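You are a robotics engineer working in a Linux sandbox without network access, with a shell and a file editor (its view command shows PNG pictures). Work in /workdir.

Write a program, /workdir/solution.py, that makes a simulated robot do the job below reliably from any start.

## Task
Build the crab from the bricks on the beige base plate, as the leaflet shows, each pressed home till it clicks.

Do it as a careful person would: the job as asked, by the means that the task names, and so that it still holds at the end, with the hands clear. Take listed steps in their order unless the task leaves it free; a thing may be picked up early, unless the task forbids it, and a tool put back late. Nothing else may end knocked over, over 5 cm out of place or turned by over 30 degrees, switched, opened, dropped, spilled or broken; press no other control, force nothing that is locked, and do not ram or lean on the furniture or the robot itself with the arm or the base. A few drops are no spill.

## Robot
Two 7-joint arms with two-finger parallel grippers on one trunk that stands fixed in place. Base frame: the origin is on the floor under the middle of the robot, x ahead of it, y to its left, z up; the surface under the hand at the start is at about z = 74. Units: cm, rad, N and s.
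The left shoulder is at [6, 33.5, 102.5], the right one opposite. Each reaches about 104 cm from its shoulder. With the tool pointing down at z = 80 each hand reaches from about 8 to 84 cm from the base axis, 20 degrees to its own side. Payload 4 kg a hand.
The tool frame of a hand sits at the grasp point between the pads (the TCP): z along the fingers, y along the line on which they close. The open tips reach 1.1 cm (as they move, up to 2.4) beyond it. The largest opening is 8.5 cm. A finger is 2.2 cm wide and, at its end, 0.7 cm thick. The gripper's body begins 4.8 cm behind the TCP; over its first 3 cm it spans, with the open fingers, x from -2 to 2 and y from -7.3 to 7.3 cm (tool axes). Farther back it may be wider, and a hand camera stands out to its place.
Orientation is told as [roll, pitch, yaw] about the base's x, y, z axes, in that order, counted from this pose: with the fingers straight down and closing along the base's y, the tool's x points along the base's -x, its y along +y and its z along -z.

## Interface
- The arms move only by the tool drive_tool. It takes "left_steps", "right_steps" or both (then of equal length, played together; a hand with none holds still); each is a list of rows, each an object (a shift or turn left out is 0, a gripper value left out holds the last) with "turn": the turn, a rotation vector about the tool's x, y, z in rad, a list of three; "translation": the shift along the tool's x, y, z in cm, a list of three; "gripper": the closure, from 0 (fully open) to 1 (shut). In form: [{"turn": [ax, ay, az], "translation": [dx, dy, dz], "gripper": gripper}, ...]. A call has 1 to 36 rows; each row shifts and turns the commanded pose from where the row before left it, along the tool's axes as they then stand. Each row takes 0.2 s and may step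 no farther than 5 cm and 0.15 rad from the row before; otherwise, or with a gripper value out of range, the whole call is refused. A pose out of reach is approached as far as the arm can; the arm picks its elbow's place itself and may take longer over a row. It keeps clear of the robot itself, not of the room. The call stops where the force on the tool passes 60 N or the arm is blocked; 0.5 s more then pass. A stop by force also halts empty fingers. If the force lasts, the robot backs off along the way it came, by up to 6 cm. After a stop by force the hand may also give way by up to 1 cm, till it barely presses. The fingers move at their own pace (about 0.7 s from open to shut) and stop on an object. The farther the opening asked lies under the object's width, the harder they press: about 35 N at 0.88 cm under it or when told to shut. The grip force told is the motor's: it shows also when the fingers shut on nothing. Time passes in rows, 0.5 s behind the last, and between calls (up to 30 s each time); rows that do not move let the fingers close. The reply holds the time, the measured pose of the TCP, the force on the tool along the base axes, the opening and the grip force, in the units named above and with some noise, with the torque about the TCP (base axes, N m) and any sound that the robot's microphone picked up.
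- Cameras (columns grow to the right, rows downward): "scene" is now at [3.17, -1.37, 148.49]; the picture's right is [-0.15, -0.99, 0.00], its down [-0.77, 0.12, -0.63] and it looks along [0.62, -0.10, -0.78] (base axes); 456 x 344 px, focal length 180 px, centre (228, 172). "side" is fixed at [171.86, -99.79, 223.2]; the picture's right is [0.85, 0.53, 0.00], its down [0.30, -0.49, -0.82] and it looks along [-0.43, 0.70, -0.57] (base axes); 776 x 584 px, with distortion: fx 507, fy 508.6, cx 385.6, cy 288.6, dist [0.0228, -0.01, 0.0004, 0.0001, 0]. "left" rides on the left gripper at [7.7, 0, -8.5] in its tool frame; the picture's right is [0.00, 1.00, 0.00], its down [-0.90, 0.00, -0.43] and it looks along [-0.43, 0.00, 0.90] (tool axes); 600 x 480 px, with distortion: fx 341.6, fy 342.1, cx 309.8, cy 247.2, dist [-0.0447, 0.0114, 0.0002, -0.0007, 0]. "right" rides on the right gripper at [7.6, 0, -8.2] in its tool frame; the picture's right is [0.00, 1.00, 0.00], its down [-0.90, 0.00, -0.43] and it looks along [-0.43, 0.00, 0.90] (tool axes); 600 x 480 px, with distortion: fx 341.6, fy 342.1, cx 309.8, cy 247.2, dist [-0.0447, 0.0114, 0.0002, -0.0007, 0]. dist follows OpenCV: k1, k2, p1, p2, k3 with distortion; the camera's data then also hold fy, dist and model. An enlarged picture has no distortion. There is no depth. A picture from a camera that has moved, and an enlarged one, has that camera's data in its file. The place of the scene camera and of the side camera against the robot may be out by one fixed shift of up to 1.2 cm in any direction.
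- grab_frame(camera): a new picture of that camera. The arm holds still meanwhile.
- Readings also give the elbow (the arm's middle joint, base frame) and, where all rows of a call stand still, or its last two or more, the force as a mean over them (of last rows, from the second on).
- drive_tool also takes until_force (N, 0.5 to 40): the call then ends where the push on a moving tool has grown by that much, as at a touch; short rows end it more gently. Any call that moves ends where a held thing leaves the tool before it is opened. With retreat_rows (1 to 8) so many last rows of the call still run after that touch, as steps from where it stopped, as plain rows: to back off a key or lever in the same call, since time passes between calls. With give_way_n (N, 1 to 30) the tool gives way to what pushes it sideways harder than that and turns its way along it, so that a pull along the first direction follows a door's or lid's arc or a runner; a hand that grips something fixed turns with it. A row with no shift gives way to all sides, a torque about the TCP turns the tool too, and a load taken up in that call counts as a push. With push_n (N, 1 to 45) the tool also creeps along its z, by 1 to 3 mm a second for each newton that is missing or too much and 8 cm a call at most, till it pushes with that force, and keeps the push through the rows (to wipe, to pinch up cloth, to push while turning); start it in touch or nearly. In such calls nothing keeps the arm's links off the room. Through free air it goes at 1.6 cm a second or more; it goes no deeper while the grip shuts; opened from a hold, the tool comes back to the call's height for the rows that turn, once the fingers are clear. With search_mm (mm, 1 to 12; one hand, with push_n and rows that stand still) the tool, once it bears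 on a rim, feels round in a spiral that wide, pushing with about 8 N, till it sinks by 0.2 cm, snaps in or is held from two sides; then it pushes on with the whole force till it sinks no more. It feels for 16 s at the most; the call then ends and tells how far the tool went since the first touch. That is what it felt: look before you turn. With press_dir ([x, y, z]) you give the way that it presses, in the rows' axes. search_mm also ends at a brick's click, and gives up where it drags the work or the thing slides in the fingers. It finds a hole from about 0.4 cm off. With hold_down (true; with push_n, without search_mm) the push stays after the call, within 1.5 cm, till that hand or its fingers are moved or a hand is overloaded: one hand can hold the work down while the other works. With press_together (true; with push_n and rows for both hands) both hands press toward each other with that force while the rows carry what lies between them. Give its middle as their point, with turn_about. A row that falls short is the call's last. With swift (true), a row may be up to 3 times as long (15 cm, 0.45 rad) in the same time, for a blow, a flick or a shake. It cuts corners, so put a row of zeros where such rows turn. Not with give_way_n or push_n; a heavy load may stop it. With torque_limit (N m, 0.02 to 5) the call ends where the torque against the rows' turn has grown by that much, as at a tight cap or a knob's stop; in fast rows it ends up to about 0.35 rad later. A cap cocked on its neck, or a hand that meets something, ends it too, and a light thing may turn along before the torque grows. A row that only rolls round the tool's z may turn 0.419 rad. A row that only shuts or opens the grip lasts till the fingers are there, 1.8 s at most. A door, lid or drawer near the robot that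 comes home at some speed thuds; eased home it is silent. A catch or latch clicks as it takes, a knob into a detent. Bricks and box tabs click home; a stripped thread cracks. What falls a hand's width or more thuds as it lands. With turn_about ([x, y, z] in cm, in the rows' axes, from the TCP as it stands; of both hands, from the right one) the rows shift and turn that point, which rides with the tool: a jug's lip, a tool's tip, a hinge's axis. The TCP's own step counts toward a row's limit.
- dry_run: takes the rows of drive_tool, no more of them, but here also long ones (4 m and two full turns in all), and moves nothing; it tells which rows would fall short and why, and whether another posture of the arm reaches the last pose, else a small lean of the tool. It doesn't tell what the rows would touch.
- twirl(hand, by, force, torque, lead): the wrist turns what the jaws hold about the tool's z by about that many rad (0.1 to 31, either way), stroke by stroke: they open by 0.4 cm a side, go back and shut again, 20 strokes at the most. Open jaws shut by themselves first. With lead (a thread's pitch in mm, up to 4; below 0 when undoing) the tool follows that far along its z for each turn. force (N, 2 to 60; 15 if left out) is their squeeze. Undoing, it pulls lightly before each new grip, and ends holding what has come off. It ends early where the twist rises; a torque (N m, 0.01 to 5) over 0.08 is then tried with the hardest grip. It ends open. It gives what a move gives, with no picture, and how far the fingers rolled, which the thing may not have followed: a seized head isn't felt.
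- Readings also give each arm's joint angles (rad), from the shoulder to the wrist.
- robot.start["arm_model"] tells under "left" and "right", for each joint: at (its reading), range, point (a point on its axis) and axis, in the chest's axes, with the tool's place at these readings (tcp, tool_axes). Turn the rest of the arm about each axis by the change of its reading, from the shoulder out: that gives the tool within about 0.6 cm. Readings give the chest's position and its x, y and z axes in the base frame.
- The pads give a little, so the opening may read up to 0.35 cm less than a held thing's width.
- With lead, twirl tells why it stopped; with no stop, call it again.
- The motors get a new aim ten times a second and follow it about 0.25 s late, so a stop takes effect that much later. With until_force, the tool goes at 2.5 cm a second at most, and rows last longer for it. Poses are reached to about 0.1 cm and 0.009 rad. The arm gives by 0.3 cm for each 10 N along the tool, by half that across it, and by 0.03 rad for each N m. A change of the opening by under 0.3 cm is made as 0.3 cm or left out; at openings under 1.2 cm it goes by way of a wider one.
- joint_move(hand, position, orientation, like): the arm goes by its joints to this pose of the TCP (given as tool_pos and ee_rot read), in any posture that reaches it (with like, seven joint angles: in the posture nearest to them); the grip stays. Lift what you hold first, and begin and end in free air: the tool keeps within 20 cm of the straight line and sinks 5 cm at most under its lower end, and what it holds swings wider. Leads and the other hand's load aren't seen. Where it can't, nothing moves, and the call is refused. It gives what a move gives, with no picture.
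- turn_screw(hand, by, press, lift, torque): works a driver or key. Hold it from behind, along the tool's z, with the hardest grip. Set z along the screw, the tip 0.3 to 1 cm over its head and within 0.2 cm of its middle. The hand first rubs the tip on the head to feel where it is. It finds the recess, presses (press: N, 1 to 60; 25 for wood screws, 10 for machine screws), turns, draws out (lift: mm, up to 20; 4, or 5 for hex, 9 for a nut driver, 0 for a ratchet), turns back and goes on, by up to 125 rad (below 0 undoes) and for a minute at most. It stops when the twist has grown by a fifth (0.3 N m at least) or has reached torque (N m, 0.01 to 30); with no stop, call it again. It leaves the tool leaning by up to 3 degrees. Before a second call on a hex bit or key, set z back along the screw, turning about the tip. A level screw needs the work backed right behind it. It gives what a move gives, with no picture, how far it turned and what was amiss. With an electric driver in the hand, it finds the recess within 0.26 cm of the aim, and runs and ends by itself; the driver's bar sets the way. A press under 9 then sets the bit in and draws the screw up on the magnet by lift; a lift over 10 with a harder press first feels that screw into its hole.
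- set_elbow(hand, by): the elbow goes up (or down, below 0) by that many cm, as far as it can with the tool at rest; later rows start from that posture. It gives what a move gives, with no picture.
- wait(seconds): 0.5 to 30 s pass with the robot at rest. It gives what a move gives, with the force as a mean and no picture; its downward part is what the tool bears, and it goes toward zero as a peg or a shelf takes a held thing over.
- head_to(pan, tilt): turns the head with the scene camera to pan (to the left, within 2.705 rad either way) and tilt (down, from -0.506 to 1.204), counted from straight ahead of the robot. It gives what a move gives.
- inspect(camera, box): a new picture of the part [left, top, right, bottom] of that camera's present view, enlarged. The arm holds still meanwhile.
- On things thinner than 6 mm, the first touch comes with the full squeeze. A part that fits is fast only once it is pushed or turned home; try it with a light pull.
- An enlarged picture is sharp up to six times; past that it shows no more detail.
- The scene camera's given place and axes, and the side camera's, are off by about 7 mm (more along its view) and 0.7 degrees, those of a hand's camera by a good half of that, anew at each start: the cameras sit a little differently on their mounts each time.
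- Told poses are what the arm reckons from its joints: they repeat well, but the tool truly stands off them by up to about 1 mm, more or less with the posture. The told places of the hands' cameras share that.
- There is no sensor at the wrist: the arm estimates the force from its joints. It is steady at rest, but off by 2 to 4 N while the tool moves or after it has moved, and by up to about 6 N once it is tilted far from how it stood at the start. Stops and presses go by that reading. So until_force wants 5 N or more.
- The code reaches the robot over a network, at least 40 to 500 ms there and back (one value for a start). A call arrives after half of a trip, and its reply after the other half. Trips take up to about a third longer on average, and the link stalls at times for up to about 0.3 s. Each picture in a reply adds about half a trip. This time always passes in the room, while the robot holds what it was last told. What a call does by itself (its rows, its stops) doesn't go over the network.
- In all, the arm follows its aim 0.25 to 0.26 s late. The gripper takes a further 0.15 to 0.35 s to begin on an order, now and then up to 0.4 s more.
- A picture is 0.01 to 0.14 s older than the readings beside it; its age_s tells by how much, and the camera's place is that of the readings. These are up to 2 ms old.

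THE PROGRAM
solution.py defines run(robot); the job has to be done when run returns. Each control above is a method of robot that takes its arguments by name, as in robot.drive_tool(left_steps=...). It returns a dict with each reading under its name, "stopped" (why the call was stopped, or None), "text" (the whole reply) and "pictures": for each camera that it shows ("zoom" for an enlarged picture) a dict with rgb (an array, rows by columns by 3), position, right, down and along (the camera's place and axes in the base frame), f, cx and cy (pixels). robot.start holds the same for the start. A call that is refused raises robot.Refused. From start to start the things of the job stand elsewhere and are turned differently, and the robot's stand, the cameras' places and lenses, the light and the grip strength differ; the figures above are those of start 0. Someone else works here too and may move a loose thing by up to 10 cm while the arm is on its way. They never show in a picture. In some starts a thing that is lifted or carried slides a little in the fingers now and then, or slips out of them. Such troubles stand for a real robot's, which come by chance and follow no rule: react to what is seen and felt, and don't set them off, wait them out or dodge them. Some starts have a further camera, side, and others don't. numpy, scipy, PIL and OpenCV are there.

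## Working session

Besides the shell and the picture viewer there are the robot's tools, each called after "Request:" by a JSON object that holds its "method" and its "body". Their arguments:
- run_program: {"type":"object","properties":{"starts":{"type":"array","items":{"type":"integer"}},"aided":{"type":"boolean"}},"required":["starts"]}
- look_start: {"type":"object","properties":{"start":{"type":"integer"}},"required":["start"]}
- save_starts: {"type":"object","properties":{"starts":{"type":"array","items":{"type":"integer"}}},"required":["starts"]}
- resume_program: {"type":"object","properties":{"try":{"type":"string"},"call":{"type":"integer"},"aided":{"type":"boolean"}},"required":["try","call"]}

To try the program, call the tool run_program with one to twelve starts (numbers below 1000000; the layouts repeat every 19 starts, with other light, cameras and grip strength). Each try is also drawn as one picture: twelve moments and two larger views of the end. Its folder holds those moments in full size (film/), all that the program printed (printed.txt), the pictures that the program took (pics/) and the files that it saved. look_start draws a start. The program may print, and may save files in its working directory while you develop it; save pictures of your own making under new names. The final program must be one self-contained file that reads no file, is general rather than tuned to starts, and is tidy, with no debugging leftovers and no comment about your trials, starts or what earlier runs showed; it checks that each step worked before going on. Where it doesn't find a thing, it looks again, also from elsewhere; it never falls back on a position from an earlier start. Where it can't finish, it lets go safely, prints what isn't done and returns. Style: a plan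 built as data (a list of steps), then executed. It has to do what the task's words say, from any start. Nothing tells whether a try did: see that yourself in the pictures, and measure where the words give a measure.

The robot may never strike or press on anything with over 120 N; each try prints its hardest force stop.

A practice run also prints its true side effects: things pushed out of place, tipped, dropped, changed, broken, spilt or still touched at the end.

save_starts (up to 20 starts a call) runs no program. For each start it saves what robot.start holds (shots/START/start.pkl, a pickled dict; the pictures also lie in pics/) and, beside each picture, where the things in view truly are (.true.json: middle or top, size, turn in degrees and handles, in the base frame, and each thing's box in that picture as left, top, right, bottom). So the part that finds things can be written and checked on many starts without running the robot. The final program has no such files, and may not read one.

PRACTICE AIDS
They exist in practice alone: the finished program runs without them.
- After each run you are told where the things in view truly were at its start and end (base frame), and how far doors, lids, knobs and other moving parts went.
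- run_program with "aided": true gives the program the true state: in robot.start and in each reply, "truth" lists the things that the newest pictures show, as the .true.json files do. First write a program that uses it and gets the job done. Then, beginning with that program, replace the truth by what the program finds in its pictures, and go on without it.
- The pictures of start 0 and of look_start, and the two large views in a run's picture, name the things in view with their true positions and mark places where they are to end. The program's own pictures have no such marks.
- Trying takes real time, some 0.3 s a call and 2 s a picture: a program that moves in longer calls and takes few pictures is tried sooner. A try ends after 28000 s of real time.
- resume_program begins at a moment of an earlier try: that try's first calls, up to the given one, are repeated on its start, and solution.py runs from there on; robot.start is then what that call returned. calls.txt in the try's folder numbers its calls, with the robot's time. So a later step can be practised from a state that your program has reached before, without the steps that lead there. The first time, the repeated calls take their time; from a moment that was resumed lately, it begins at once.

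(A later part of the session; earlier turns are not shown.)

```bash
cd /workdir && cat src/3_hand* src/6_job*
```

```text
# ------------------------------------------------------------------ the arms

FINGERS_DOWN = pose(rotation=np.diag([-1.0, 1.0, -1.0]))
MAX_WIDTH = 8.5
WRIST_LENGTH, ARM_LENGTH = 31.0, 72.6
REST_PLACE = np.array([50.0, 36.0])                         # of a hand that waits: ahead, and to its own side
USUAL_JOINTS = [-0.3, 0.55, -0.9, 1.45, 0.45, 1.35, 2.5]    # the elbow out, the wrist near its stop


def tip_length(width):
    """How far the fingertips reach beyond the TCP at this opening."""
    return np.sqrt(5.715 ** 2 - (width / 2 - 0.55) ** 2) - 3.34


def hand_hulls(width, margin=0.0):
    """Convex pieces (tool axes) that enclose the pads, the links and the palm."""
    tip, half = tip_length(width), width / 2
    pad = [(half - margin, tip + margin / 2), (half + 0.75 + margin, tip + margin / 2),
           (half + 1.5 + margin, tip - 1.2), (half + 2.0 + margin, tip - 3.9), (half - margin, tip - 3.9)]
    links = [(half + 0.3 - margin, tip - 3.7), (half + 2.3 + margin, tip - 3.7), (half + 4.2 + margin, tip - 4.0),
             (half / 2 + 5.3 + margin, -8), (1.2 - margin, -8), (min(half, 1.6) - margin, -5.2)]
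    hulls = [[(x, side * y, z) for x in (-depth - margin / 2, depth + margin / 2) for y, z in outline]
             for side in (1, -1) for outline, depth in ((pad, 1.1), (links, 1.45))]
    return hulls + [[(x, y, z) for x in (-2, 2) for y in (-4, 4) for z in (-4.8, -8)]]


def upright(x, y, z, yaw):
    """The pose of a tool that points straight down; at yaw 0 its camera is on the robot's side."""
    return flat(x, y, z, yaw) @ FINGERS_DOWN


class Hand:
    def __init__(self, robot, name):
        self.robot, self.name, self.side = robot, name, 1 if name == 'left' else -1
        self.readings = robot.start
        self.shoulder = np.add(robot.start['chest position'], robot.start['arm_model'][name]['point'][1])
        self.aim = self.tool
        self.correction, self.table = np.eye(4), TABLE_HEIGHT
        picture = robot.grab_frame(camera=name)['pictures'][name]
        axes = np.array([picture['right'], picture['down'], picture['along']]).T
        self.mount = np.linalg.inv(self.tool) @ pose(picture['position'], Rotation.from_matrix(axes).as_matrix())
        self.box = [0, 0, *picture['rgb'].shape[1::-1]]
        self.calibrated = self.parked = False
        self.clicks = 0     # of bricks going home, less the pops of bricks coming loose
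        self.idle_force = self.force
        if self.readings[name + '_joint angles'][6] < 0:
            self.settle()

    @property
    def tool(self):
        rotation = Rotation.from_euler('xyz', self.readings[self.name + '_ee_rot']).as_matrix()
        return pose(self.readings[self.name + '_tool_pos'], rotation) @ FINGERS_DOWN

    @property
    def width(self):
        return self.readings[self.name + '_width']

    @property
    def force(self):
        return np.array(self.readings[self.name + '_wrist_force'])

    @property
    def fell_short(self):
        return 'out of reach' in self.readings['text']

    def outward(self, position):
        way = np.r_[position[:2] - self.shoulder[:2], 0]
        return way / np.linalg.norm(way)

    def bearing(self, position):
        way = self.outward(position)
        return np.arctan2(way[1], way[0])

    def winding(self, T):
        """How far the wrist is turned away from its stop at the tool pose T."""
        return (self.side * (yaw_of(T @ FINGERS_DOWN) - self.bearing(T[:3, 3])) + 0.35) % (2 * np.pi) - 0.35

    def slack(self, T):
        """By how much the arm could stretch farther at the tool pose T."""
        return ARM_LENGTH - np.linalg.norm(T[:3, 3] - WRIST_LENGTH * T[:3, 2] - self.shoulder)

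    def reaches(self, T):
        """Whether the tool pose T is clear of the other hand, and within the arm's length and its wrist's ranges."""
        if np.linalg.norm(T[:2, 3] - REST_PLACE * (1, -self.side)) < 24:
            return False
        out = self.outward(T[:3, 3])
        leans_out, leans_across = T[:3, 2] @ out, self.side * T[:3, 2] @ np.cross(out, UP)
        return self.slack(T) > 0 and 0.1 < self.winding(T) < 5.6 and -0.35 < leans_out < 0.7 and leans_across > -0.62

    def stands_at(self, T):
        return np.linalg.norm(step_between(self.tool, T) * (1, 1, 1, 10, 10, 10)) < 2

    def facing_out(self, x, y, z, lean=0.0, winding=0.4):
        """An easy tool pose with the camera toward the shoulder and the fingers leant outward."""
        T = upright(x, y, z, self.bearing(np.array([x, y])) + self.side * winding)
        return nudged(T, np.r_[0, 0, 0, lean * np.cross(self.outward(T[:3, 3]), UP)])

    def call(self, control, **arguments):
        """Works a control of the robot, and listens meanwhile."""
        reply = control(**arguments)
        heard = str(reply.get('heard', ''))
        self.clicks += heard.count('click') - heard.count('pop')
        return reply

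    def drive(self, rows, **options):
        """Runs rows; True unless the call was stopped."""
        self.parked = False
        for first in range(0, len(rows), 36):
            steps = {self.name + '_steps': rows[first:first + 36]}
            self.readings = self.call(self.robot.drive_tool, **steps, **options)
            if self.readings['stopped'] or self.fell_short:
                self.aim = self.tool
                return not self.readings['stopped']
        return True

    def settle(self):
        """Rises and takes the arm's usual posture, from which the wrist has its whole turn before it."""
        self.move(at_height(self.aim, max(self.aim[2, 3], self.table + 20)))
        with contextlib.suppress(self.robot.Refused):
            self.readings = self.call(self.robot.joint_move, hand=self.name, position=[50, 24 * self.side, 102],
                                      orientation=[0, 0, 0], like=USUAL_JOINTS)
        self.aim = self.tool

    def line(self, A, B, pace):
        """Tool poses from A to B; the wrist turns the way that does not pass its stop."""
        yaws = [self.bearing(T[:3, 3]) + self.side * self.winding(T) for T in (A, B)]
        leans = [turn_vector(T[:3, :3] @ upright(0, 0, 0, yaw)[:3, :3].T) for T, yaw in zip((A, B), yaws)]
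        count = int(max(np.linalg.norm(B[:3, 3] - A[:3, 3]) / pace,
                        (abs(yaws[1] - yaws[0]) + np.linalg.norm(leans[1] - leans[0])) / 0.14)) + 1
        return [nudged(upright(*state[:4]), np.r_[0, 0, 0, state[4:]]) for state in
                np.linspace(np.r_[A[:3, 3], yaws[0], leans[0]], np.r_[B[:3, 3], yaws[1], leans[1]], count + 1)[1:]]

    def move(self, *stages, width=None, pace=4.0, rest=0, **options):
        """Goes through the stages: tool poses, or openings to wait for. width is taken on the way."""
        rows = []
        for stage in stages:
            if np.isscalar(stage):
                rows.append({'gripper': closure(stage)})
                continue
            for T in self.line(self.aim, stage, pace):
                step = np.linalg.inv(self.aim) @ T
                rows.append({'translation': step[:3, 3].tolist(), 'turn': turn_vector(step[:3, :3]).tolist()})
                self.aim = T
        if width is not None:
            rows[0]['gripper'] = closure(width)
        return self.drive(rows + [{}] * rest, **options)

    def aim_for(self, goal):
        """The aim that brings the tool to a goal nearby, allowing for how far it now stands off its aim."""
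        step = step_between(self.tool, goal)
        return nudged(self.aim, np.r_[step[:3], step[3:] * (np.linalg.norm(step[3:]) > 0.006)])

    def feel(self, goal, beyond, force=5.0):
        """Comes straight down on the goal and at most this far beyond it; True if it met something."""
        aim, self.idle_force = self.aim_for(goal), self.force
        over, end = at_height(aim, self.aim[2, 3] - 0.1), shifted(aim, -beyond * UP)
        return not self.move(over, end, pace=0.35, until_force=force)

    def loaded(self, aim, depth, sag=0.39):
        """The aim lowered against a support, and drawn back by as much as the arm then sags and leans outward."""
        out = self.outward(aim[:3, 3])
        return nudged(aim, -depth * np.r_[UP + sag * out, 0.012 * np.cross(out, UP)])

    def push(self, limit, travel=1.0):
        """Pushes down till a brick clicks or the force or the travel is reached; then eases off."""
        stand, clicks = self.tool, self.clicks
        for _ in range(9):
            force, drift = self.force - self.idle_force, step_between(stand, self.tool)
            if self.clicks > clicks or force[2] > limit - 3 or -drift[2] > travel:
                break
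            steer = np.r_[0.01 * force[:2] - 0.4 * drift[:2], 0, -0.5 * drift[3:5], 0]
            deeper = self.loaded(nudged(self.aim, steer), min((limit - force[2]) / 14, 0.7))
            if not self.move(deeper, pace=0.4, rest=2):
                break
        self.move(at_height(stand, self.tool[2, 3] - 0.1), pace=1.5)

    def look(self):
        picture = self.call(self.robot.inspect, camera=self.name, box=self.box)['pictures']['zoom']
        return View(picture, self.mount, self.correction, hand_hulls(self.width, 0.12 if self.calibrated else 0.6))


def closure(width):
    return float(np.clip(1 - width / MAX_WIDTH, 0, 1))


# ------------------------------------------------------------------ the job

ATTEMPTS = 12         # at one step, before the job is given up
# How a brick feels for its studs: how far to each side, in how many lines, how much turned, and where it stops.
SWEEPS = [(0.28, 7, 0, 0), (0.38, 9, 0.012, 0), (0.38, 9, -0.012, 0.7)]
# From where a hand surveys the table: ahead, to its own side, height, lean, and how far the place may vary.
STANDS = [(54, 34, 32, 0.0, 0.3), (56, 20, 24, 0.0, 1), (72, 28, 24, 0.2, -1), (70, 8, 24, 0.3, 1)]


class Setback(Exception):
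    """Something went otherwise than planned; the step starts again from a fresh look."""


class Stuck(Exception):
    """The job cannot be finished."""


class Job:
    def __init__(self, robot):
        self.hands = [Hand(robot, 'right'), Hand(robot, 'left')]
        self.builder, self.scene = self.hands[0], Scene()
        self.hand_over = None
        self.holder = self.held = None      # the hand with a brick, and that brick in the tool's axes
        self.held_width = 0.0               # the opening at which it was gripped
        self.strays = []                    # bricks that do not stand on the table, each where it was last known
        self.setbacks = 0                   # so far in the present step
        self.random = np.random.default_rng(0)

    def choose(self, options):
        """Of (cost, choice) pairs the cheapest; after setbacks other good ones get their chance too."""
        doubt = 0.15 * min(max(self.setbacks - 1, 0), 4)
        return min(options, key=lambda option: option[0] + doubt * self.random.normal(), default=(np.inf, None))

    # -------------------------------------------------- getting about

    def travel(self, hand, goal, width=None):
        """Takes a hand to the goal, over everything on the way, with the other hand out of it."""
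        for other in self.hands:
            if other is not hand:
                self.park(other)
        self.pass_over(hand, goal, width)

    def pass_over(self, hand, goal, width=None):
        start = hand.aim
        path = self.carrying_path(goal) if hand is self.holder else self.empty_path(hand, goal)
        arrived = hand.move(*path, goal, width=width, pace=4.5, rest=1)
        self.check_hold(came_from=start)
        if not arrived or not hand.stands_at(goal):
            hand.settle()
            raise Setback('the %s hand did not get where it was sent' % hand.name)

    def ceiling(self, hand, A, B):
        """The height that the fingers and their load keep above between two tool poses."""
        margin = 7.5 + 8 * max(np.linalg.norm(T[:2, 2]) for T in (A, B))
        return max(self.scene.top_along(A, B, margin), hand.table + 2) + 1

    def empty_path(self, hand, goal):
        """Open fingers leave and come along their own axis, unless they lie nearly level."""
        height = self.ceiling(hand, hand.aim, goal) + 2.3
        return [at_height(T, height) if T[2, 2] > -0.7 else backed(T, (T[2, 3] - height) / T[2, 2])
                for T in (hand.aim, goal) if T[2, 3] < height - 0.05]

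    def carrying_path(self, goal):
        """A brick is carried no higher than it must be, so that it would not fall far."""
        hand = self.holder
        poses = [hand.aim, *hand.line(hand.aim, goal, 4.0)]
        corners = apply(self.held.pose, self.held.kind.shape.corners)
        below = 0.1 - min((corners @ T[2, :3]).min() for T in poses)
        needs = [self.ceiling(hand, A, B) + below for A, B in zip(poses[:1] + poses, poses[1:] + poses[-1:])]
        heights = np.minimum(np.maximum.accumulate(needs), np.maximum.accumulate(needs[::-1])[::-1])
        return [at_height(T, height) for T, height in zip(poses, heights)]

    def check_hold(self, came_from=None):
        """Notes a brick that has left the fingers; it lies some way back, as the hand takes time to stop."""
        hand = self.holder
        if hand and hand.width < self.held_width - 0.3:
            hand.move(0)
            self.held_width = hand.width
        if hand and hand.width < 1.0:
            back = np.zeros(3) if came_from is None else (came_from - hand.tool)[:3, 3]
            back *= 6 / max(np.linalg.norm(back), 12)
            self.strays.append(Thing(self.held.kind, shifted(hand.tool @ self.held.pose, back)))
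            self.holder = self.held = None
            raise Setback('the %s slipped out of the fingers' % self.strays[-1].kind.name)

    def park(self, hand):
        if not hand.parked:
            winding = np.clip(hand.winding(hand.aim), 0.3, 5.4)
            self.pass_over(hand, hand.facing_out(*REST_PLACE * (1, hand.side), hand.table + 20, winding=winding))
            hand.parked = True

    def look(self, hand):
        view = hand.look()
        held = [Thing(self.held.kind, view.tool @ self.held.pose)] if hand is self.holder else []
        return view, self.scene.update(view, hand.table, held)

    def look_from(self, hand, T):
        """Looks from a tool pose, drawn toward the shoulder if it is out of reach."""
        T = shifted(T, hand.outward(T[:3, 3]) * min(hand.slack(T) - 1, 0))
        self.travel(hand, T, width=None if hand is self.holder else MAX_WIDTH)
        return self.look(hand)

    def look_round(self, hand, place, height, offset):
        """Views of a place from three sides."""
        windings = sorted((0.5, 2.6, 4.7), reverse=bool(hand.winding(hand.aim) > 2.6))
        poses = [hand.facing_out(*place[:2], hand.table + height, winding=winding) for winding in windings]
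        return [self.look_from(hand, shifted(T, -offset * T[:3, 0]))[0] for T in poses]

    def survey(self, stands=STANDS):
        """Each hand looks over its half of the table; after a setback, from other places."""
        shift = self.random.uniform(-8, 8) if self.setbacks else 0
< truncated lines 298-607 >
...self.pick(hand, brick, grip)
                self.put_down(step=step)
        raise Setback('the %s is not yet within reach' % step.kind.name)

    # -------------------------------------------------- bricks that got away

    def search_for(self, kind, count):
        """Looks the table over for bricks; if too few stand there, an odd patch of their colour is taken for one."""
        views = self.survey()
        if len(self.scene.bricks_of(kind)) < count:
            place = self.scene.odd_place(views, kind.colour, self.builder.table)
            if place is not None:
                self.strays.append(Thing(kind, pose(place)))
            raise Setback('one %s is missing' % kind.name)

    def recover(self, step):
        """Finds a stray brick and, unless it stands on the table, sets it down there more nearly upright.

        The step's own brick on its seat is only gripped, as the plate might come up with it.
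        """
        kind, last = self.strays[-1]
        hand = min(self.hands, key=lambda hand: np.linalg.norm(hand.shoulder - last[:3, 3]))
        before = self.scene.bricks
        views = self.look_round(hand, last[:3, 3], 15, 0)
        known = [brick for brick in self.scene.bricks if any(apart(brick.pose, old.pose) < 1 for old in before)]
        brick = find_stray(views, kind, last[:3, 3], self.scene.work_things() + known, hand.table)
        if brick is None:
            self.strays.pop()
            self.scene.searched.append(last[:3, 3])
            return self.search_for(kind, sum(step.kind is kind for step in PLAN if step not in self.scene.built))
        body = apply(brick.pose, kind.shape.skin(self.random, 200)[0])
        self.scene.bricks = [other for other in self.scene.bricks if gap(body, other) > -0.3]
        if tilt_of(brick.pose) < 0.08 and brick.pose[2, 3] < hand.table + 0.4:
            self.strays.pop()
            return self.scene.bricks.append(Thing(kind, flat(*brick.pose[:2, 3], hand.table, yaw_of(brick.pose))))
        self.strays[-1] = brick
        in_place = self.grip_in_place(step, brick)
        hand, grip = (self.builder, in_place) if in_place else self.righting_grip(brick)
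        self.travel(hand, backed(grip.tool, LOOK_BACK), width=min(grip.width + FINGER_PLAY + 1, MAX_WIDTH))
        leeway = (0.3, 0.3, 0.3, 0.02, 0.02, 0.02)
        result = fit([hand.look()], alone(kind), grip.brick, leeway, 0.4, 0.03, self.scene.things())
        if result.outline > 0.45:
            grip = Grip(shifted(grip.tool, (result.pose - grip.brick)[:3, 3]), result.pose, grip.width)
        self.grasp(hand, kind, grip)
        self.strays.pop()
        if in_place:
            self.sight_held(hand.look(), known=False)
        else:
            self.put_down()

    def grip_in_place(self, step, brick):
        """The builder's grip for seating a brick that already lies on the step's seat, or None."""
        seat = self.scene.work @ seat_of(step)
        if brick.kind is not step.kind or len(self.strays) > 1 or not lies_on(brick, seat):
            return None
        T = flat(*brick.pose[:3, 3], yaw_of(nearest_likeness(brick, seat)))
        holds = [stud_hold_pose(spin) if step.by_studs else hold_pose(step.kind, spin) for spin in (0, np.pi)]
        return self.choose([(apart(T @ hold @ self.builder.mount, self.scene.work), Grip(T @ hold, T, width))
                            for hold, width in holds if self.builder.reaches(T @ hold)])[1]

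    def righting_grip(self, brick):
        options = []
        for (cost, plain), hand in itertools.product(righting_grips(brick), self.hands):
            grip = leaned(hand, plain)
            if grip:
                room = self.room_for(hand, grip)
                change = np.linalg.norm(step_between(plain.tool, grip.tool) * (1, 1, 1, 3, 3, 3))
                options.append((cost + change - 4 * min(room, 0.4) + 8 * (room < 0), (hand, grip)))
        if not options:
            raise Stuck('the %s lies where it cannot be gripped' % brick.kind.name)
        return self.choose(options)[1]

    # -------------------------------------------------- building

    def sight_held(self, view, known):
        """Measures how the brick sits in the fingers, where it may have slid since it was last seen."""
        kind, expected, work = self.held.kind, view.tool @ self.held.pose, self.scene.work_things()
        x, y, z = view.tool[:3, :3].T
        ways = np.array([np.r_[x, 0, 0, 0], np.r_[z, 0, 0, 0], np.r_[0, 0, 0, y]])
        spins = kind is not BLACK_ROUND
        leeway = np.array([0.08, 0.1, 0.06, 0.003, 0.008, 0.004 * spins]) * (0.3 if known else 1)
        result = fit([view], alone(kind), expected, leeway, 0 if known else 0.2, blockers=work)
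        leeway = (0.2, 0.15, 0.4, 0.005, 0.08, 0.005 * spins)
        slid = max((fit([view], alone(kind), shifted(expected, aside * y), leeway, 0.8, 0.15, work, ways)
                    for aside in ([0] if known else [0, -0.14, 0.14])), key=lambda trial: trial.evidence)
        if slid.evidence > result.evidence + 0.15 * abs(result.evidence) + 5:
            result = slid
        held = np.linalg.inv(view.tool) @ result.pose
        if result.outline > 0.45:
            self.held = Thing(kind, held)
        if result.outline <= 0.45 or tilt_of(FINGERS_DOWN @ held) > 0.1:
            raise Setback('the %s has slid in the fingers' % kind.name)
        return Thing(kind, result.pose)

    def sight(self, step, known=True):
        """Measures the held brick and the work in one picture; returns the tool pose that seats the brick."""
        hand, last, parts = self.builder, self.scene.work, self.scene.parts()
        view = hand.look()
        brick = self.sight_held(view, known)
        quick = known and fit([view], parts, last, level(0.3, 0.1, 0.004, 0.02), 0.5, 0.025, [brick])
        work = quick.pose if quick and quick.support > 0.55 else find_work(view, parts, hand.table, last, [brick])
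        if work is None or apart(work, last) > 1.5:
            raise Setback('the base plate is not where it was seen')
        self.scene.work = work
        return work @ seat_of(step) @ np.linalg.inv(self.held.pose)

    def lower_to_seat(self, step):
        """Brings the held brick close over its studs, a little clear of its neighbours."""
        hand = self.builder
        seat = self.scene.work @ seat_of(step)
        rise = (self.scene.top_along(seat, seat, 7) + 1.2 - seat[2, 3]) * UP
        self.travel(hand, shifted(seat @ np.linalg.inv(self.held.pose), rise))
        aside = 0.25 * self.scene.work[:3, :3] @ open_side(step, self.scene.built)
        aim = hand.aim_for(shifted(self.sight(step, known=False), aside))
        hand.move(shifted(aim, rise - 0.3 * UP), shifted(aim, (STUD_H + 0.6) * UP), pace=0.5, until_force=8)
        self.check_hold()

    def touch_down(self, step):
        """Sets the held brick on its studs; returns the tool pose that seats it."""
        hand = self.builder
        tool = self.sight(step)
        hand.feel(tool, 0.2)
        self.check_hold()
        if hand.tool[2, 3] > tool[2, 3] + STUD_H + 0.3:
            raise Setback('the %s met something over its seat' % step.kind.name)
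        return tool

    def find_studs(self, step, tool):
        """Slides the brick lightly to and fro on the stud tops; True once it has sunk in or the plate follows it."""
        hand, touch = self.builder, self.builder.tool[2, 3]
        away = open_side(step, self.scene.built)
        away = self.scene.work[:3, :3] @ (away if away.any() else (1, 0, 0))
        for reach, count, twist, stop_aside in SWEEPS:
            centre = hand.loaded(at_height(tool, touch), 0.35, sag=0.15)
            path = [nudged(centre, np.r_[aside * away + along * (-1) ** i * np.cross(away, UP), 0, 0, twist])
                    for i, aside in enumerate(np.linspace(reach, -reach, count))
                    for along in (-reach / 3, reach / 3, reach)]
            hand.move(centre, *path, shifted(centre, stop_aside * away), rest=1)
            self.check_hold()
            sunk, miss = hand.tool[2, 3] < max(touch - 0.06, tool[2, 3] + STUD_H - 0.035), 0
            with contextlib.suppress(Setback):      # in doubt it counts as caught: lifting might lift the plate
                tool = self.sight(step)
                miss = apart(tool, hand.tool)
            if sunk and miss < 0.18:
                return True
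        return miss < 0.25

    def seat(self, step):
        hand = self.builder
        for attempt in range(3):
            if attempt or not lies_on(Thing(step.kind, hand.tool @ self.held.pose), self.scene.work @ seat_of(step)):
                self.lower_to_seat(step)
            if self.find_studs(step, self.touch_down(step)):
                return
        raise Setback('the %s did not find its studs' % step.kind.name)

    def stand_back(self, step):
        """Lets go of a brick on its seat, rises and looks; returns how far it stands off, in the seat's axes."""
        hand, parts = self.builder, [*self.scene.parts(), Thing(step.kind, seat_of(step))]
        start = hand.aim
        hand.move(*([hand.width + 0.9] if hand is self.holder else []), shifted(start, 2.5 * UP), pace=1.5)
        self.holder = self.held = None
        hand.move(shifted(start, 5 * UP), width=max(hand.width, 6), rest=3)
        view = hand.look()
        work = find_work(view, parts, hand.table, self.scene.work)
        if work is not None:
            self.scene.work = work
        seat = self.scene.work @ seat_of(step)
        leeway = level(0.3, 0.3, 0.05, 0.05 * (step.kind is not BLACK_ROUND))
        result = fit([view], alone(step.kind), seat, leeway, 0.3, 0.03, self.scene.work_things())
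        offset = step_between(np.eye(4), np.linalg.inv(seat) @ result.pose)
        return offset if result.outline > 0.4 else np.full(6, np.inf)

    def press(self, step, place, force):
        """Presses on a place of the brick with the shut fingertips."""
        hand = self.builder
        seat = self.scene.work @ seat_of(step)
        spin = np.pi * (abs(wrap(yaw_of(hand.aim @ FINGERS_DOWN) - yaw_of(seat))) > np.pi / 2)
        tool = seat @ upright(*(place + tip_length(0) * UP), spin)
        hand.move(0, shifted(tool, 1.3 * UP), rest=1)
        hand.feel(tool, 0.4)
        hand.push(force)

    def press_home(self, step, clicks_before):
        """Pushes the brick in as far as the grip allows, then with the fingertips till it clicks.

        A small brick gets the fingertips in any case, as letting go of it may lift one of its edges.
        """
        hand, small = self.builder, step.kind.shape.radius < 2 * PITCH - 0.5
        hand.push(8 if step.by_studs else 30, travel=0.4)
        offset = self.stand_back(step)
        for presses, place in enumerate([*press_places(step.kind)] * 2):
            clicked = hand.clicks > clicks_before
            if clicked and (presses or not small) or np.linalg.norm(offset[:2]) > 0.25:
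                break
            self.press(step, place, 22 if clicked else 54)
            offset = self.stand_back(step)
        lies_home = np.linalg.norm(offset * (1, 1, 1, 3, 3, 3)) < 0.13
        if not (lies_home or hand.clicks > clicks_before and self.shows_built(step, offset)):
            self.strays.append(Thing(step.kind, self.scene.work @ seat_of(step)))
            raise Setback('the %s did not go home' % step.kind.name)

    def shows_built(self, step, offset):
        """Whether a brick that has clicked is on its own seat, with a second look where the first leaves doubt."""
        if np.linalg.norm(offset[:3]) < 0.27:
            return True
        self.look_at_work()
        seat, leeway = self.scene.work @ seat_of(step), level(0.1, 0.1, 0.01, 0.01)
        result = fit([self.builder.look()], alone(step.kind), seat, leeway, blockers=self.scene.work_things())
        return result.outline > 0.4

    def put_in_order(self, step):
        """Mends what an earlier setback has left: a brick in the hand, a shifted plate, stray bricks."""
        if not self.setbacks:
            self.scene.searched = []
        elif self.holder or not self.strays:
            self.look_at_work()
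        if self.holder:
            self.put_down(step=step if self.held.kind is step.kind else None)
        for _ in range(5):
            if self.strays:
                self.recover(step)
        if self.strays:
            raise Setback('the %s is not yet upright' % self.strays[-1].kind.name)

    def build(self, step):
        self.put_in_order(step)
        if not self.holder:
            self.lay_out()
            self.take(step)
            if step.by_studs:
                self.shift_grip_to_studs()
        clicks = self.builder.clicks
        self.seat(step)
        self.press_home(step, clicks)
        self.scene.built.append(step)

    def loose_bricks(self):
        """How many of the built bricks are not home, to judge by what was heard."""
        return len(self.scene.built) - sum(hand.clicks for hand in self.hands)

    def press_again(self, step):
        """Presses a built brick once more, and with it those that it stands on."""
        hand = self.builder
        self.look_at_work()
        tools = [backed(self.scene.work @ seat_of(step) @ hold_pose(step.kind, spin)[0], 5) for spin in (0, np.pi)]
        self.look_from(hand, min(tools, key=lambda tool: abs(hand.winding(tool) - np.pi)))
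        self.press(step, press_places(step.kind)[0], 45)
        hand.move(shifted(hand.aim, 3 * UP))

    # -------------------------------------------------- the whole job

    def persist(self, action, *arguments):
        """Does something, starting over after each setback."""
        for self.setbacks in range(ATTEMPTS):
            try:
                return action(*arguments)
            except Setback as setback:
                print('trying again, as', setback)
        raise Stuck('the same step failed %d times' % ATTEMPTS)

    def carry_out(self, plan):
        self.persist(self.get_ready)
        for step in plan:
            self.persist(self.build, step)
        self.persist(self.look_at_work)
        for step in reversed(plan):
            if self.loose_bricks() > 0 and is_topmost(step, plan):
                self.persist(self.press_again, step)

    def wind_up(self):
        """Puts down what is held and takes both hands clear."""
        if self.holder:
            self.put_down()
        for hand in self.hands:
            self.park(hand)


def run(robot):
    job = Job(robot)
    for stage in (lambda: job.carry_out(PLAN), lambda: job.persist(job.wind_up)):
        try:
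            stage()
        except (Stuck, robot.Refused) as reason:
            print('giving up, as', reason)
    for step in PLAN:
        if step not in job.scene.built:
            print('not done: the %s of step %d' % (step.kind.name, step.number))
    if job.loose_bricks() > 0:
        print('not done: %d of the bricks in place did not click home' % job.loose_bricks())
```

```bash
cd /workdir && sed -n 108,425p src/6_job.py
```

```text
        return [self.look_from(hand, shifted(T, -offset * T[:3, 0]))[0] for T in poses]

    def survey(self, stands=STANDS):
        """Each hand looks over its half of the table; after a setback, from other places."""
        shift = self.random.uniform(-8, 8) if self.setbacks else 0
        return [self.look_from(hand, hand.facing_out(x, (y + sway * shift) * hand.side, hand.table + z, lean))[0]
                for hand in sorted(self.hands, key=lambda hand: hand.parked) for x, y, z, lean, sway in stands]

    # -------------------------------------------------- getting ready

    def get_ready(self):
        self.survey(STANDS if self.setbacks else STANDS[1:2])
        if self.scene.work is None:
            raise Setback('the base plate is not to be seen')
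        self.builder = min(self.hands, key=lambda hand: np.linalg.norm(hand.shoulder - self.scene.work[:3, 3]))
        for hand in sorted(self.hands, key=lambda hand: hand.parked):
            if not hand.calibrated:
                self.tune(hand)
        self.scene.bricks = []
        self.survey()

    def tune(self, hand):
        """Feels the table's height, and finds how the hand's camera sits from views all round one place."""
        own = [brick.pose[:3, 3] for brick in self.scene.bricks if brick.pose[1, 3] * hand.side > 0]
        by_bricks = own and hand is not self.builder and self.setbacks < 2
        place = np.median(own, axis=0) if by_bricks else self.scene.work[:3, 3]
        place = place - hand.outward(place) * max(np.linalg.norm((place - hand.shoulder)[:2]) - 63, 0)
        room = self.scene.free_room(self.scene.things())
        spots = map_spots(room >= min(3.5, room.max()))
        spot = spots[np.linalg.norm(spots - (place - 5 * hand.outward(place))[:2], axis=1).argmin()]
        self.travel(hand, hand.facing_out(*spot, TABLE_HEIGHT + 5.5), width=1.0)
        if not hand.feel(hand.tool, 5) or abs(hand.tool[2, 3] - tip_length(hand.width) - TABLE_HEIGHT) > 0.8:
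            raise Setback('the table was not to be felt')
        hand.table = hand.tool[2, 3] - tip_length(hand.width)
        views = self.look_round(hand, place, 16 + 5 * (self.setbacks % 2), 4)
        for _ in range(2):
            correction = calibrate(views, [self.scene.update(view, hand.table) for view in views], hand.table)
            if correction is None:
                raise Setback('the %s camera showed too little to steer by' % hand.name)
            for view in views:
                view.correct(correction)
        hand.correction, hand.calibrated = correction, True

    # -------------------------------------------------- the plate

    def look_at_work(self):
        """Finds the work anew, from higher up and all over the table if need be."""
        hand, last = self.builder, self.scene.work
        for height, winding in ((14, np.clip(hand.winding(hand.aim), 0.3, 5.4)), (22, 0.4)):
            T = hand.facing_out(*last[:2, 3], hand.table + height, winding=winding)
            if any(thing.kind is PLATE for thing in self.look_from(hand, shifted(T, -3 * T[:3, 0]))[1]):
                return
            self.scene.work_lost = True
        self.survey()
        if self.scene.work_lost:
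            raise Setback('the base plate is not to be seen')

    def plate_slack(self, work):
        """How much reach the builder has to spare for the steps to come, with the work at this pose."""
        tools = [work @ seat_of(step) @ hold_pose(step.kind, 0)[0] for step in PLAN if step not in self.scene.built]
        return min(self.builder.slack(backed(tool, 5)) for tool in tools)

    def lay_out(self):
        """Brings the plate well within the builder's reach and settles on a place for handing bricks over."""
        for _ in range(4):
            work, goal = self.scene.work, self.plate_goal()
            sweep = [Thing(PLATE, shifted(work, t * (goal - work)[:3, 3])) for t in np.linspace(0, 1, 5)]
            self.hand_over = self.hand_over_place(sweep[-1])
            if apart(goal, work) < 1:
                return
            while in_way := [brick for brick in self.scene.bricks
                             if min(gap(footprint(brick) + 0.5 * UP, plate) for plate in sweep) < 0.8]:
                self.set_aside(in_way[0], sweep)
            self.drag_plate(goal)
        if self.plate_slack(self.scene.work) < 0:
            raise Setback('the base plate is out of reach')

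    def plate_goal(self):
        work, room = self.scene.work, self.scene.free_room([])
        if self.plate_slack(work) > 1.5 and look_up(room, footprint(Thing(PLATE, work), -1)).min() > 0:
            return work
        options = []
        for shift in itertools.product(np.arange(-20.0, 13), np.arange(-12.0, 13), [0]):
            plate = Thing(PLATE, shifted(work, shift))
            if look_up(room, apply(plate.pose, PLATE.shape.corners)).min() > 1:
                nearness = [max(0, 3 - gap(footprint(brick) + 0.5 * UP, plate))
                            for brick in self.scene.bricks if apart(brick.pose, plate.pose) < 20]
                strain = max(0, 4 - self.plate_slack(plate.pose))
                options.append((np.linalg.norm(shift) + sum(nearness) + 8 * strain, plate.pose))
        return self.choose(options)[1] if options else work

    def hand_over_place(self, plate):
        """A stretch of table beside the plate that both hands reach, as a thing to keep free."""
        room = self.scene.free_room([plate])
        spots = map_spots(room > 0)
        farthest = np.max([np.linalg.norm(spots - hand.shoulder[:2], axis=1) for hand in self.hands], axis=0)
        merit = np.minimum(look_up(room, spots), 6) - np.maximum(farthest - 66, 0) - 0.01 * farthest
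        return Thing(HAND_OVER, flat(*spots[merit.argmax()], self.builder.table, 0))

    def drag_plate(self, goal):
        """Draws the work along the table with the fingertips pressed on it; set apart, they keep it from turning."""
        hand, options = self.builder, []
        self.look_at_work()
        way = (goal - self.scene.work)[:3, 3] * (1, 1, 0)
        places = [(self.scene.work @ pose((x * PITCH, y * PITCH, 0)), PLATE, width)
                  for x in (-2, 0, 2) for y in range(-3, 4) for width in (3 * PITCH - 0.7, 0)]
        places += [(T, kind, 0) for kind, T in self.scene.work_things()[1:] if not kind.hold]
        for (T, kind, width), spin in itertools.product(places, np.arange(4) * np.pi / 2):
            grip = leaned(hand, Grip(T @ upright(0, 0, kind.shape.size[2] + tip_length(width), spin), T, width))
            if grip and hand.reaches(shifted(grip.tool, way)):
                room = self.scene.clearance(apply(shifted(grip.tool, 0.8 * UP), hand_points(width)), hand.table)
                lean, skew = abs(grip.tool[2, :2])
                cost = 0.3 * apart(T, self.scene.work) + 0.05 * hand.winding(grip.tool) + 5 * lean + 20 * skew
                if room > 0.3:
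                    options.append((cost - 0.5 * width, grip))
        if not options:
            raise Stuck('the work offers no place to draw it by')
        tool, _, width = self.choose(options)[1]
        self.travel(hand, shifted(tool, 1.2 * UP), width=width)
        if hand.feel(tool, 1):
            hand.move(shifted(hand.aim, way), pace=0.5, push_n=9)
        hand.move(shifted(hand.aim, 3 * UP), rest=1)
        hand.aim = hand.tool
        self.look_at_work()

    # -------------------------------------------------- fetching bricks

    def room_for(self, hand, grip, brick=None):
        return self.scene.clearance(apply(grip.tool, hand_points(grip.width + FINGER_PLAY)), hand.table, brick)

    def building_grip(self, step, brick):
        """An upright grip with which the builder can take the brick straight to its seat, or None."""
        hand, options = self.builder, []
        for spin, T in itertools.product((0, np.pi), likenesses(brick)):
            hold, width = hold_pose(step.kind, spin)
            grip, seated = Grip(T @ hold, T, width), self.scene.work @ seat_of(step) @ hold
            if hand.reaches(seated) and hand.reaches(backed(grip.tool, LOOK_BACK)):
                room = self.room_for(hand, grip, brick)
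                if room > 0.1:
                    off_plate = apart(seated @ hand.mount, self.scene.work)
                    turning = abs(hand.winding(seated) - hand.winding(grip.tool))
                    options.append((0.2 * off_plate + 0.2 * turning - 3 * min(room, 0.8), grip))
        return self.choose(options)[1]

    def fetching_grip(self, bricks):
        """The hand, the brick and the grip with which one of these bricks is lifted most safely."""
        options = []
        for hand, brick in itertools.product(self.hands, bricks):
            kind, (x, y, _) = brick.kind, brick.kind.shape.size
            slides = (0, -0.3) if kind.hold else (0, -0.3, 0.3)
            holds = [(spin, slide * x) for spin in (0, np.pi) for slide in slides]
            if not kind.hold and y < x < 3.3:
                holds += [(np.pi / 2, 0), (-np.pi / 2, 0)]
            poses = likenesses(brick) if kind.period < np.pi else [brick.pose]
            for T, (spin, slide) in itertools.product(poses, holds):
                hold, width = hold_pose(kind, spin, slide=slide)
                grip = leaned(hand, Grip(T @ hold, T, width))
                if grip:
                    room, (lean, skew) = self.room_for(hand, grip, brick), abs(grip.tool[2, :2])
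                    turning = abs(hand.winding(grip.tool) - hand.winding(hand.aim))
                    effort = width + turning + 4 * (hand is not self.builder)
                    askew = 6 * skew + 20 * max(skew - 0.15, 0) + 2 * lean + 0.5 * abs(slide)
                    options.append((askew + 0.05 * effort - 4 * min(room, 0.6) + 10 * (room < 0), (hand, brick, grip)))
        if not options:
            raise Stuck('the %s lies out of reach' % bricks[0].kind.name)
        return self.choose(options)[1]

    def look_closely(self, hand, brick, grip):
        """Looks at a brick from over its grip; returns the grip fitted to where the brick truly lies."""
        self.travel(hand, backed(grip.tool, LOOK_BACK), width=min(grip.width + FINGER_PLAY + 1, MAX_WIDTH))
        view, seen = self.look(hand)
        if all(apart(thing.pose, brick.pose) > 1.5 for thing in seen):
            # Glare may hide a brick's colour, but not its edges.
            spins = brick.kind is not BLACK_ROUND
            result = fit([view], alone(brick.kind), brick.pose, level(1, 0.1, 0.005, 0.3 * spins), 0.6, 0.15 * spins)
            if min(result.outline, result.support) > 0.55:
                seen = [Thing(brick.kind, result.pose)]
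        for found in seen:
            if found.kind is brick.kind and apart(found.pose, brick.pose) < 1.5:
                T = nearest_likeness(found, grip.brick)
                T = at_height(T, np.clip(T[2, 3], hand.table - 0.1, hand.table + 0.1))
                if abs(wrap(yaw_of(T) - yaw_of(grip.brick))) < 0.2:
                    return Grip(T @ np.linalg.inv(grip.brick) @ grip.tool, T, grip.width)
        self.scene.forget(brick.pose, seen)
        if suitability(view, [brick])[0] > 0.3 and all(apart(thing.pose, brick.pose) > 3 for thing in seen):
            self.strays.append(brick)
        raise Setback('the %s is not where it was seen' % brick.kind.name)

    def pick(self, hand, brick, grip):
        grip = self.look_closely(hand, brick, grip)
        self.grasp(hand, brick.kind, grip)
        self.scene.forget(grip.brick)

    def shift_grip_to_studs(self):
        """Lets go of a brick's sides, which has left it centred, and sets the fingertips on it beside the studs."""
        hand, kind, brick = self.holder, self.held.kind, self.holder.tool @ self.held.pose
        opening = STUD_SPAN + 0.42
        grip = Grip(at_height(hand.tool, brick[2, 3] + BRICK_H + tip_length(opening)), brick, STUD_SPAN)
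        self.holder = self.held = None
        self.scene.bricks.append(Thing(kind, brick))
        hand.move(hand.width + 0.7, shifted(hand.aim_for(grip.tool), 1.1 * UP), opening, pace=1.5)
        hand.feel(grip.tool, 0.7)
        sunk = (grip.tool - hand.tool)[2, 3]
        if not -0.27 < sunk < 0.4:
            hand.move(backed(hand.aim, 3))
            raise Setback('the fingertips missed the top of the %s' % kind.name)
        if sunk > 0.16:     # over the rounded rim
            hand.move(shifted(hand.aim, sunk * UP), rest=1)
        self.close_on(hand, kind, grip)
        self.scene.forget(brick)

    def grasp(self, hand, kind, grip):
        """Lowers the open fingers to either side of a brick, or of its studs, and shuts them."""
        opening = min(grip.width + FINGER_PLAY, MAX_WIDTH)
        nearest = apply(np.linalg.inv(grip.tool) @ grip.brick, kind.shape.outer)[:, 2].min()
        over = 0.8 + tip_length(opening) - nearest
        hand.move(backed(grip.tool, over), width=opening, rest=2)
        for _ in range(3):
            aim = hand.aim_for(grip.tool)
            if not hand.move(backed(aim, over - 0.2), aim, pace=0.5, until_force=8):
                hand.move(backed(hand.aim, 4))
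                raise Setback('the fingers met something beside the %s' % kind.name)
            if grip.width != STUD_SPAN or abs((grip.tool - hand.tool)[2, 3]) < 0.05:
                break
        self.close_on(hand, kind, grip)

    def close_on(self, hand, kind, grip):
        hand.move(0)
        if not -0.45 < hand.width - grip.width < 0.5:
            hand.move(max(grip.width, hand.width) + FINGER_PLAY, backed(hand.aim, 4))
            raise Setback('the fingers missed the %s' % kind.name)
        # The pads centre the brick between them and square it up, unless they caught it askew.
        held = np.linalg.inv(hand.tool) @ grip.brick
        across = max((*held[:3, :3].T, *-held[:3, :3].T), key=lambda axis: axis[1])
        squaring = np.cross(across, (0, 1, 0)) * (1 if hand.width < grip.width + 0.1 else 0.5)
        middle = apply(held, kind.shape.size * UP / 2) * (1, 0, 1)
        held = pose(middle, turn(squaring) @ held[:3, :3]) @ pose(-kind.shape.size * UP / 2)
        self.holder, self.held, self.held_width = hand, Thing(kind, held), hand.width

    def find_spot(self, hand, held, width, avoid=(), step=None):
        """The tool pose for putting a held brick down in the clear; with a step, where the builder can take it."""
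        room, edge = self.scene.free_room([*self.scene.things(), *avoid]), self.scene.free_room([])
        work_left, rest = resting(held)
        fingers = [apply(T, hand_points(w + FINGER_PLAY)) for T, w in ((rest, width), hold_pose(held.kind, 0))]
        needed = np.vstack([footprint(*alone(held.kind))] + [points[points[:, 2] < 2.4] for points in fingers])
        if tilt_of(rest @ held.pose) > 0.1:
            needed = np.vstack([needed, 1.5 * held.kind.shape.radius * np.vstack([np.eye(3)[:2], -np.eye(3)[:2]])])
        spots = map_spots(room > 1.5)[::3]
        users = (hand, self.builder) if step else (hand,)
        farthest = np.max([np.linalg.norm(spots - user.shoulder[:2], axis=1) for user in users], axis=0)
        detour = np.linalg.norm(spots - (self.scene.work if step else hand.aim)[:2, 3], axis=1)
        ease = 0.15 * np.minimum(look_up(edge, spots), 12) - 0.025 * detour - 0.2 * np.maximum(farthest - 65, 0)
        options = []
        for yaw in np.arange(12) * np.pi / 6:
            margin = look_up(room, spots[:, None] + apply(flat(0, 0, 0, yaw), needed)[:, :2]).min(axis=1, initial=9)
            merit, found = np.minimum(margin, 2.5) + ease - 99 * (margin < 0.7) - 99 * (farthest > 70), 0
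            for i in np.argsort(-merit)[:np.clip((merit > -50).sum(), 0, 150)]:
                T = flat(*spots[i], hand.table, yaw)
                grip = Grip(T @ rest, T @ rest @ held.pose, width)
                if hand.reaches(grip.tool) and hand.reaches(backed(grip.tool, 6)) and self.room_for(hand, grip) > 0.3 \
                        and (step is None or self.building_grip(step, Thing(held.kind, T))):
                    turning = abs(hand.winding(grip.tool) - hand.winding(hand.aim))
                    # A brick that could not be turned over as it lay is put down at some other heading.
                    options.append((0.1 * turning - merit[i] + 3 * self.random.random() * (work_left > 5), grip.tool))
                    break
        return self.choose(options)[1]

    def put_down(self, avoid=(), step=None):
        hand = self.holder
        for wishes in ((avoid, step), (avoid,), ()):
            tool = self.find_spot(hand, self.held, hand.width, *wishes)
            if tool is not None:
                break
        else:
            raise Stuck('there is no room to put a brick down')
        self.travel(hand, shifted(tool, 3.1 * UP))
        hand.feel(tool, 0.6)
        self.check_hold()
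        if hand.tool[2, 3] > tool[2, 3] + 1.5:
            self.look_from(hand, hand.facing_out(*tool[:2, 3], hand.table + 14))
            raise Setback('something lies where the %s was to go' % self.held.kind.name)
        self.let_go()

    def let_go(self):
        hand, brick = self.holder, Thing(self.held.kind, self.holder.tool @ self.held.pose)
        self.holder = self.held = None
        if tilt_of(brick.pose) < 0.1:
            self.scene.bricks.append(Thing(brick.kind, flat(*brick.pose[:2, 3], hand.table, yaw_of(brick.pose))))
        else:
            self.strays.append(brick)
        hand.move(hand.width + FINGER_PLAY, backed(hand.aim, 3 + 4 * np.linalg.norm(hand.aim[:2, 2])), pace=1.5)

    def set_aside(self, brick, avoid=()):
        self.pick(*self.fetching_grip([brick]))
        self.put_down([*avoid, self.hand_over])

    def take(self, step):
        """Ends with the step's brick in the builder's hand, by way of the table where it lies awkwardly."""
        for _ in range(5):
            if not self.scene.bricks_of(step.kind):
                self.search_for(step.kind, 1)
            bricks = sorted(self.scene.bricks_of(step.kind), key=lambda brick: apart(brick.pose, self.hand_over.pose))
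            for brick in bricks:
                if grip := self.building_grip(step, brick):
                    return self.pick(self.builder, brick, grip)
            hand, brick, grip = self.fetching_grip(bricks)
            others = [other for other in self.scene.bricks if other is not brick]
            held = Thing(brick.kind, np.linalg.inv(grip.tool) @ grip.brick)
            fingers = apply(grip.tool, hand_points(grip.width + FINGER_PLAY))
            if others and min(gap(fingers, other) for other in others) < 0:
                self.set_aside(min(others, key=lambda other: gap(fingers, other)), [brick])
            elif others and self.find_spot(hand, held, grip.width, step=step) is None:
                self.set_aside(min(others, key=lambda other: apart(other.pose, self.hand_over.pose)))
            else:
                self.pick(hand, brick, grip)
                self.put_down(step=step)
        raise Setback('the %s is not yet within reach' % step.kind.name)
```

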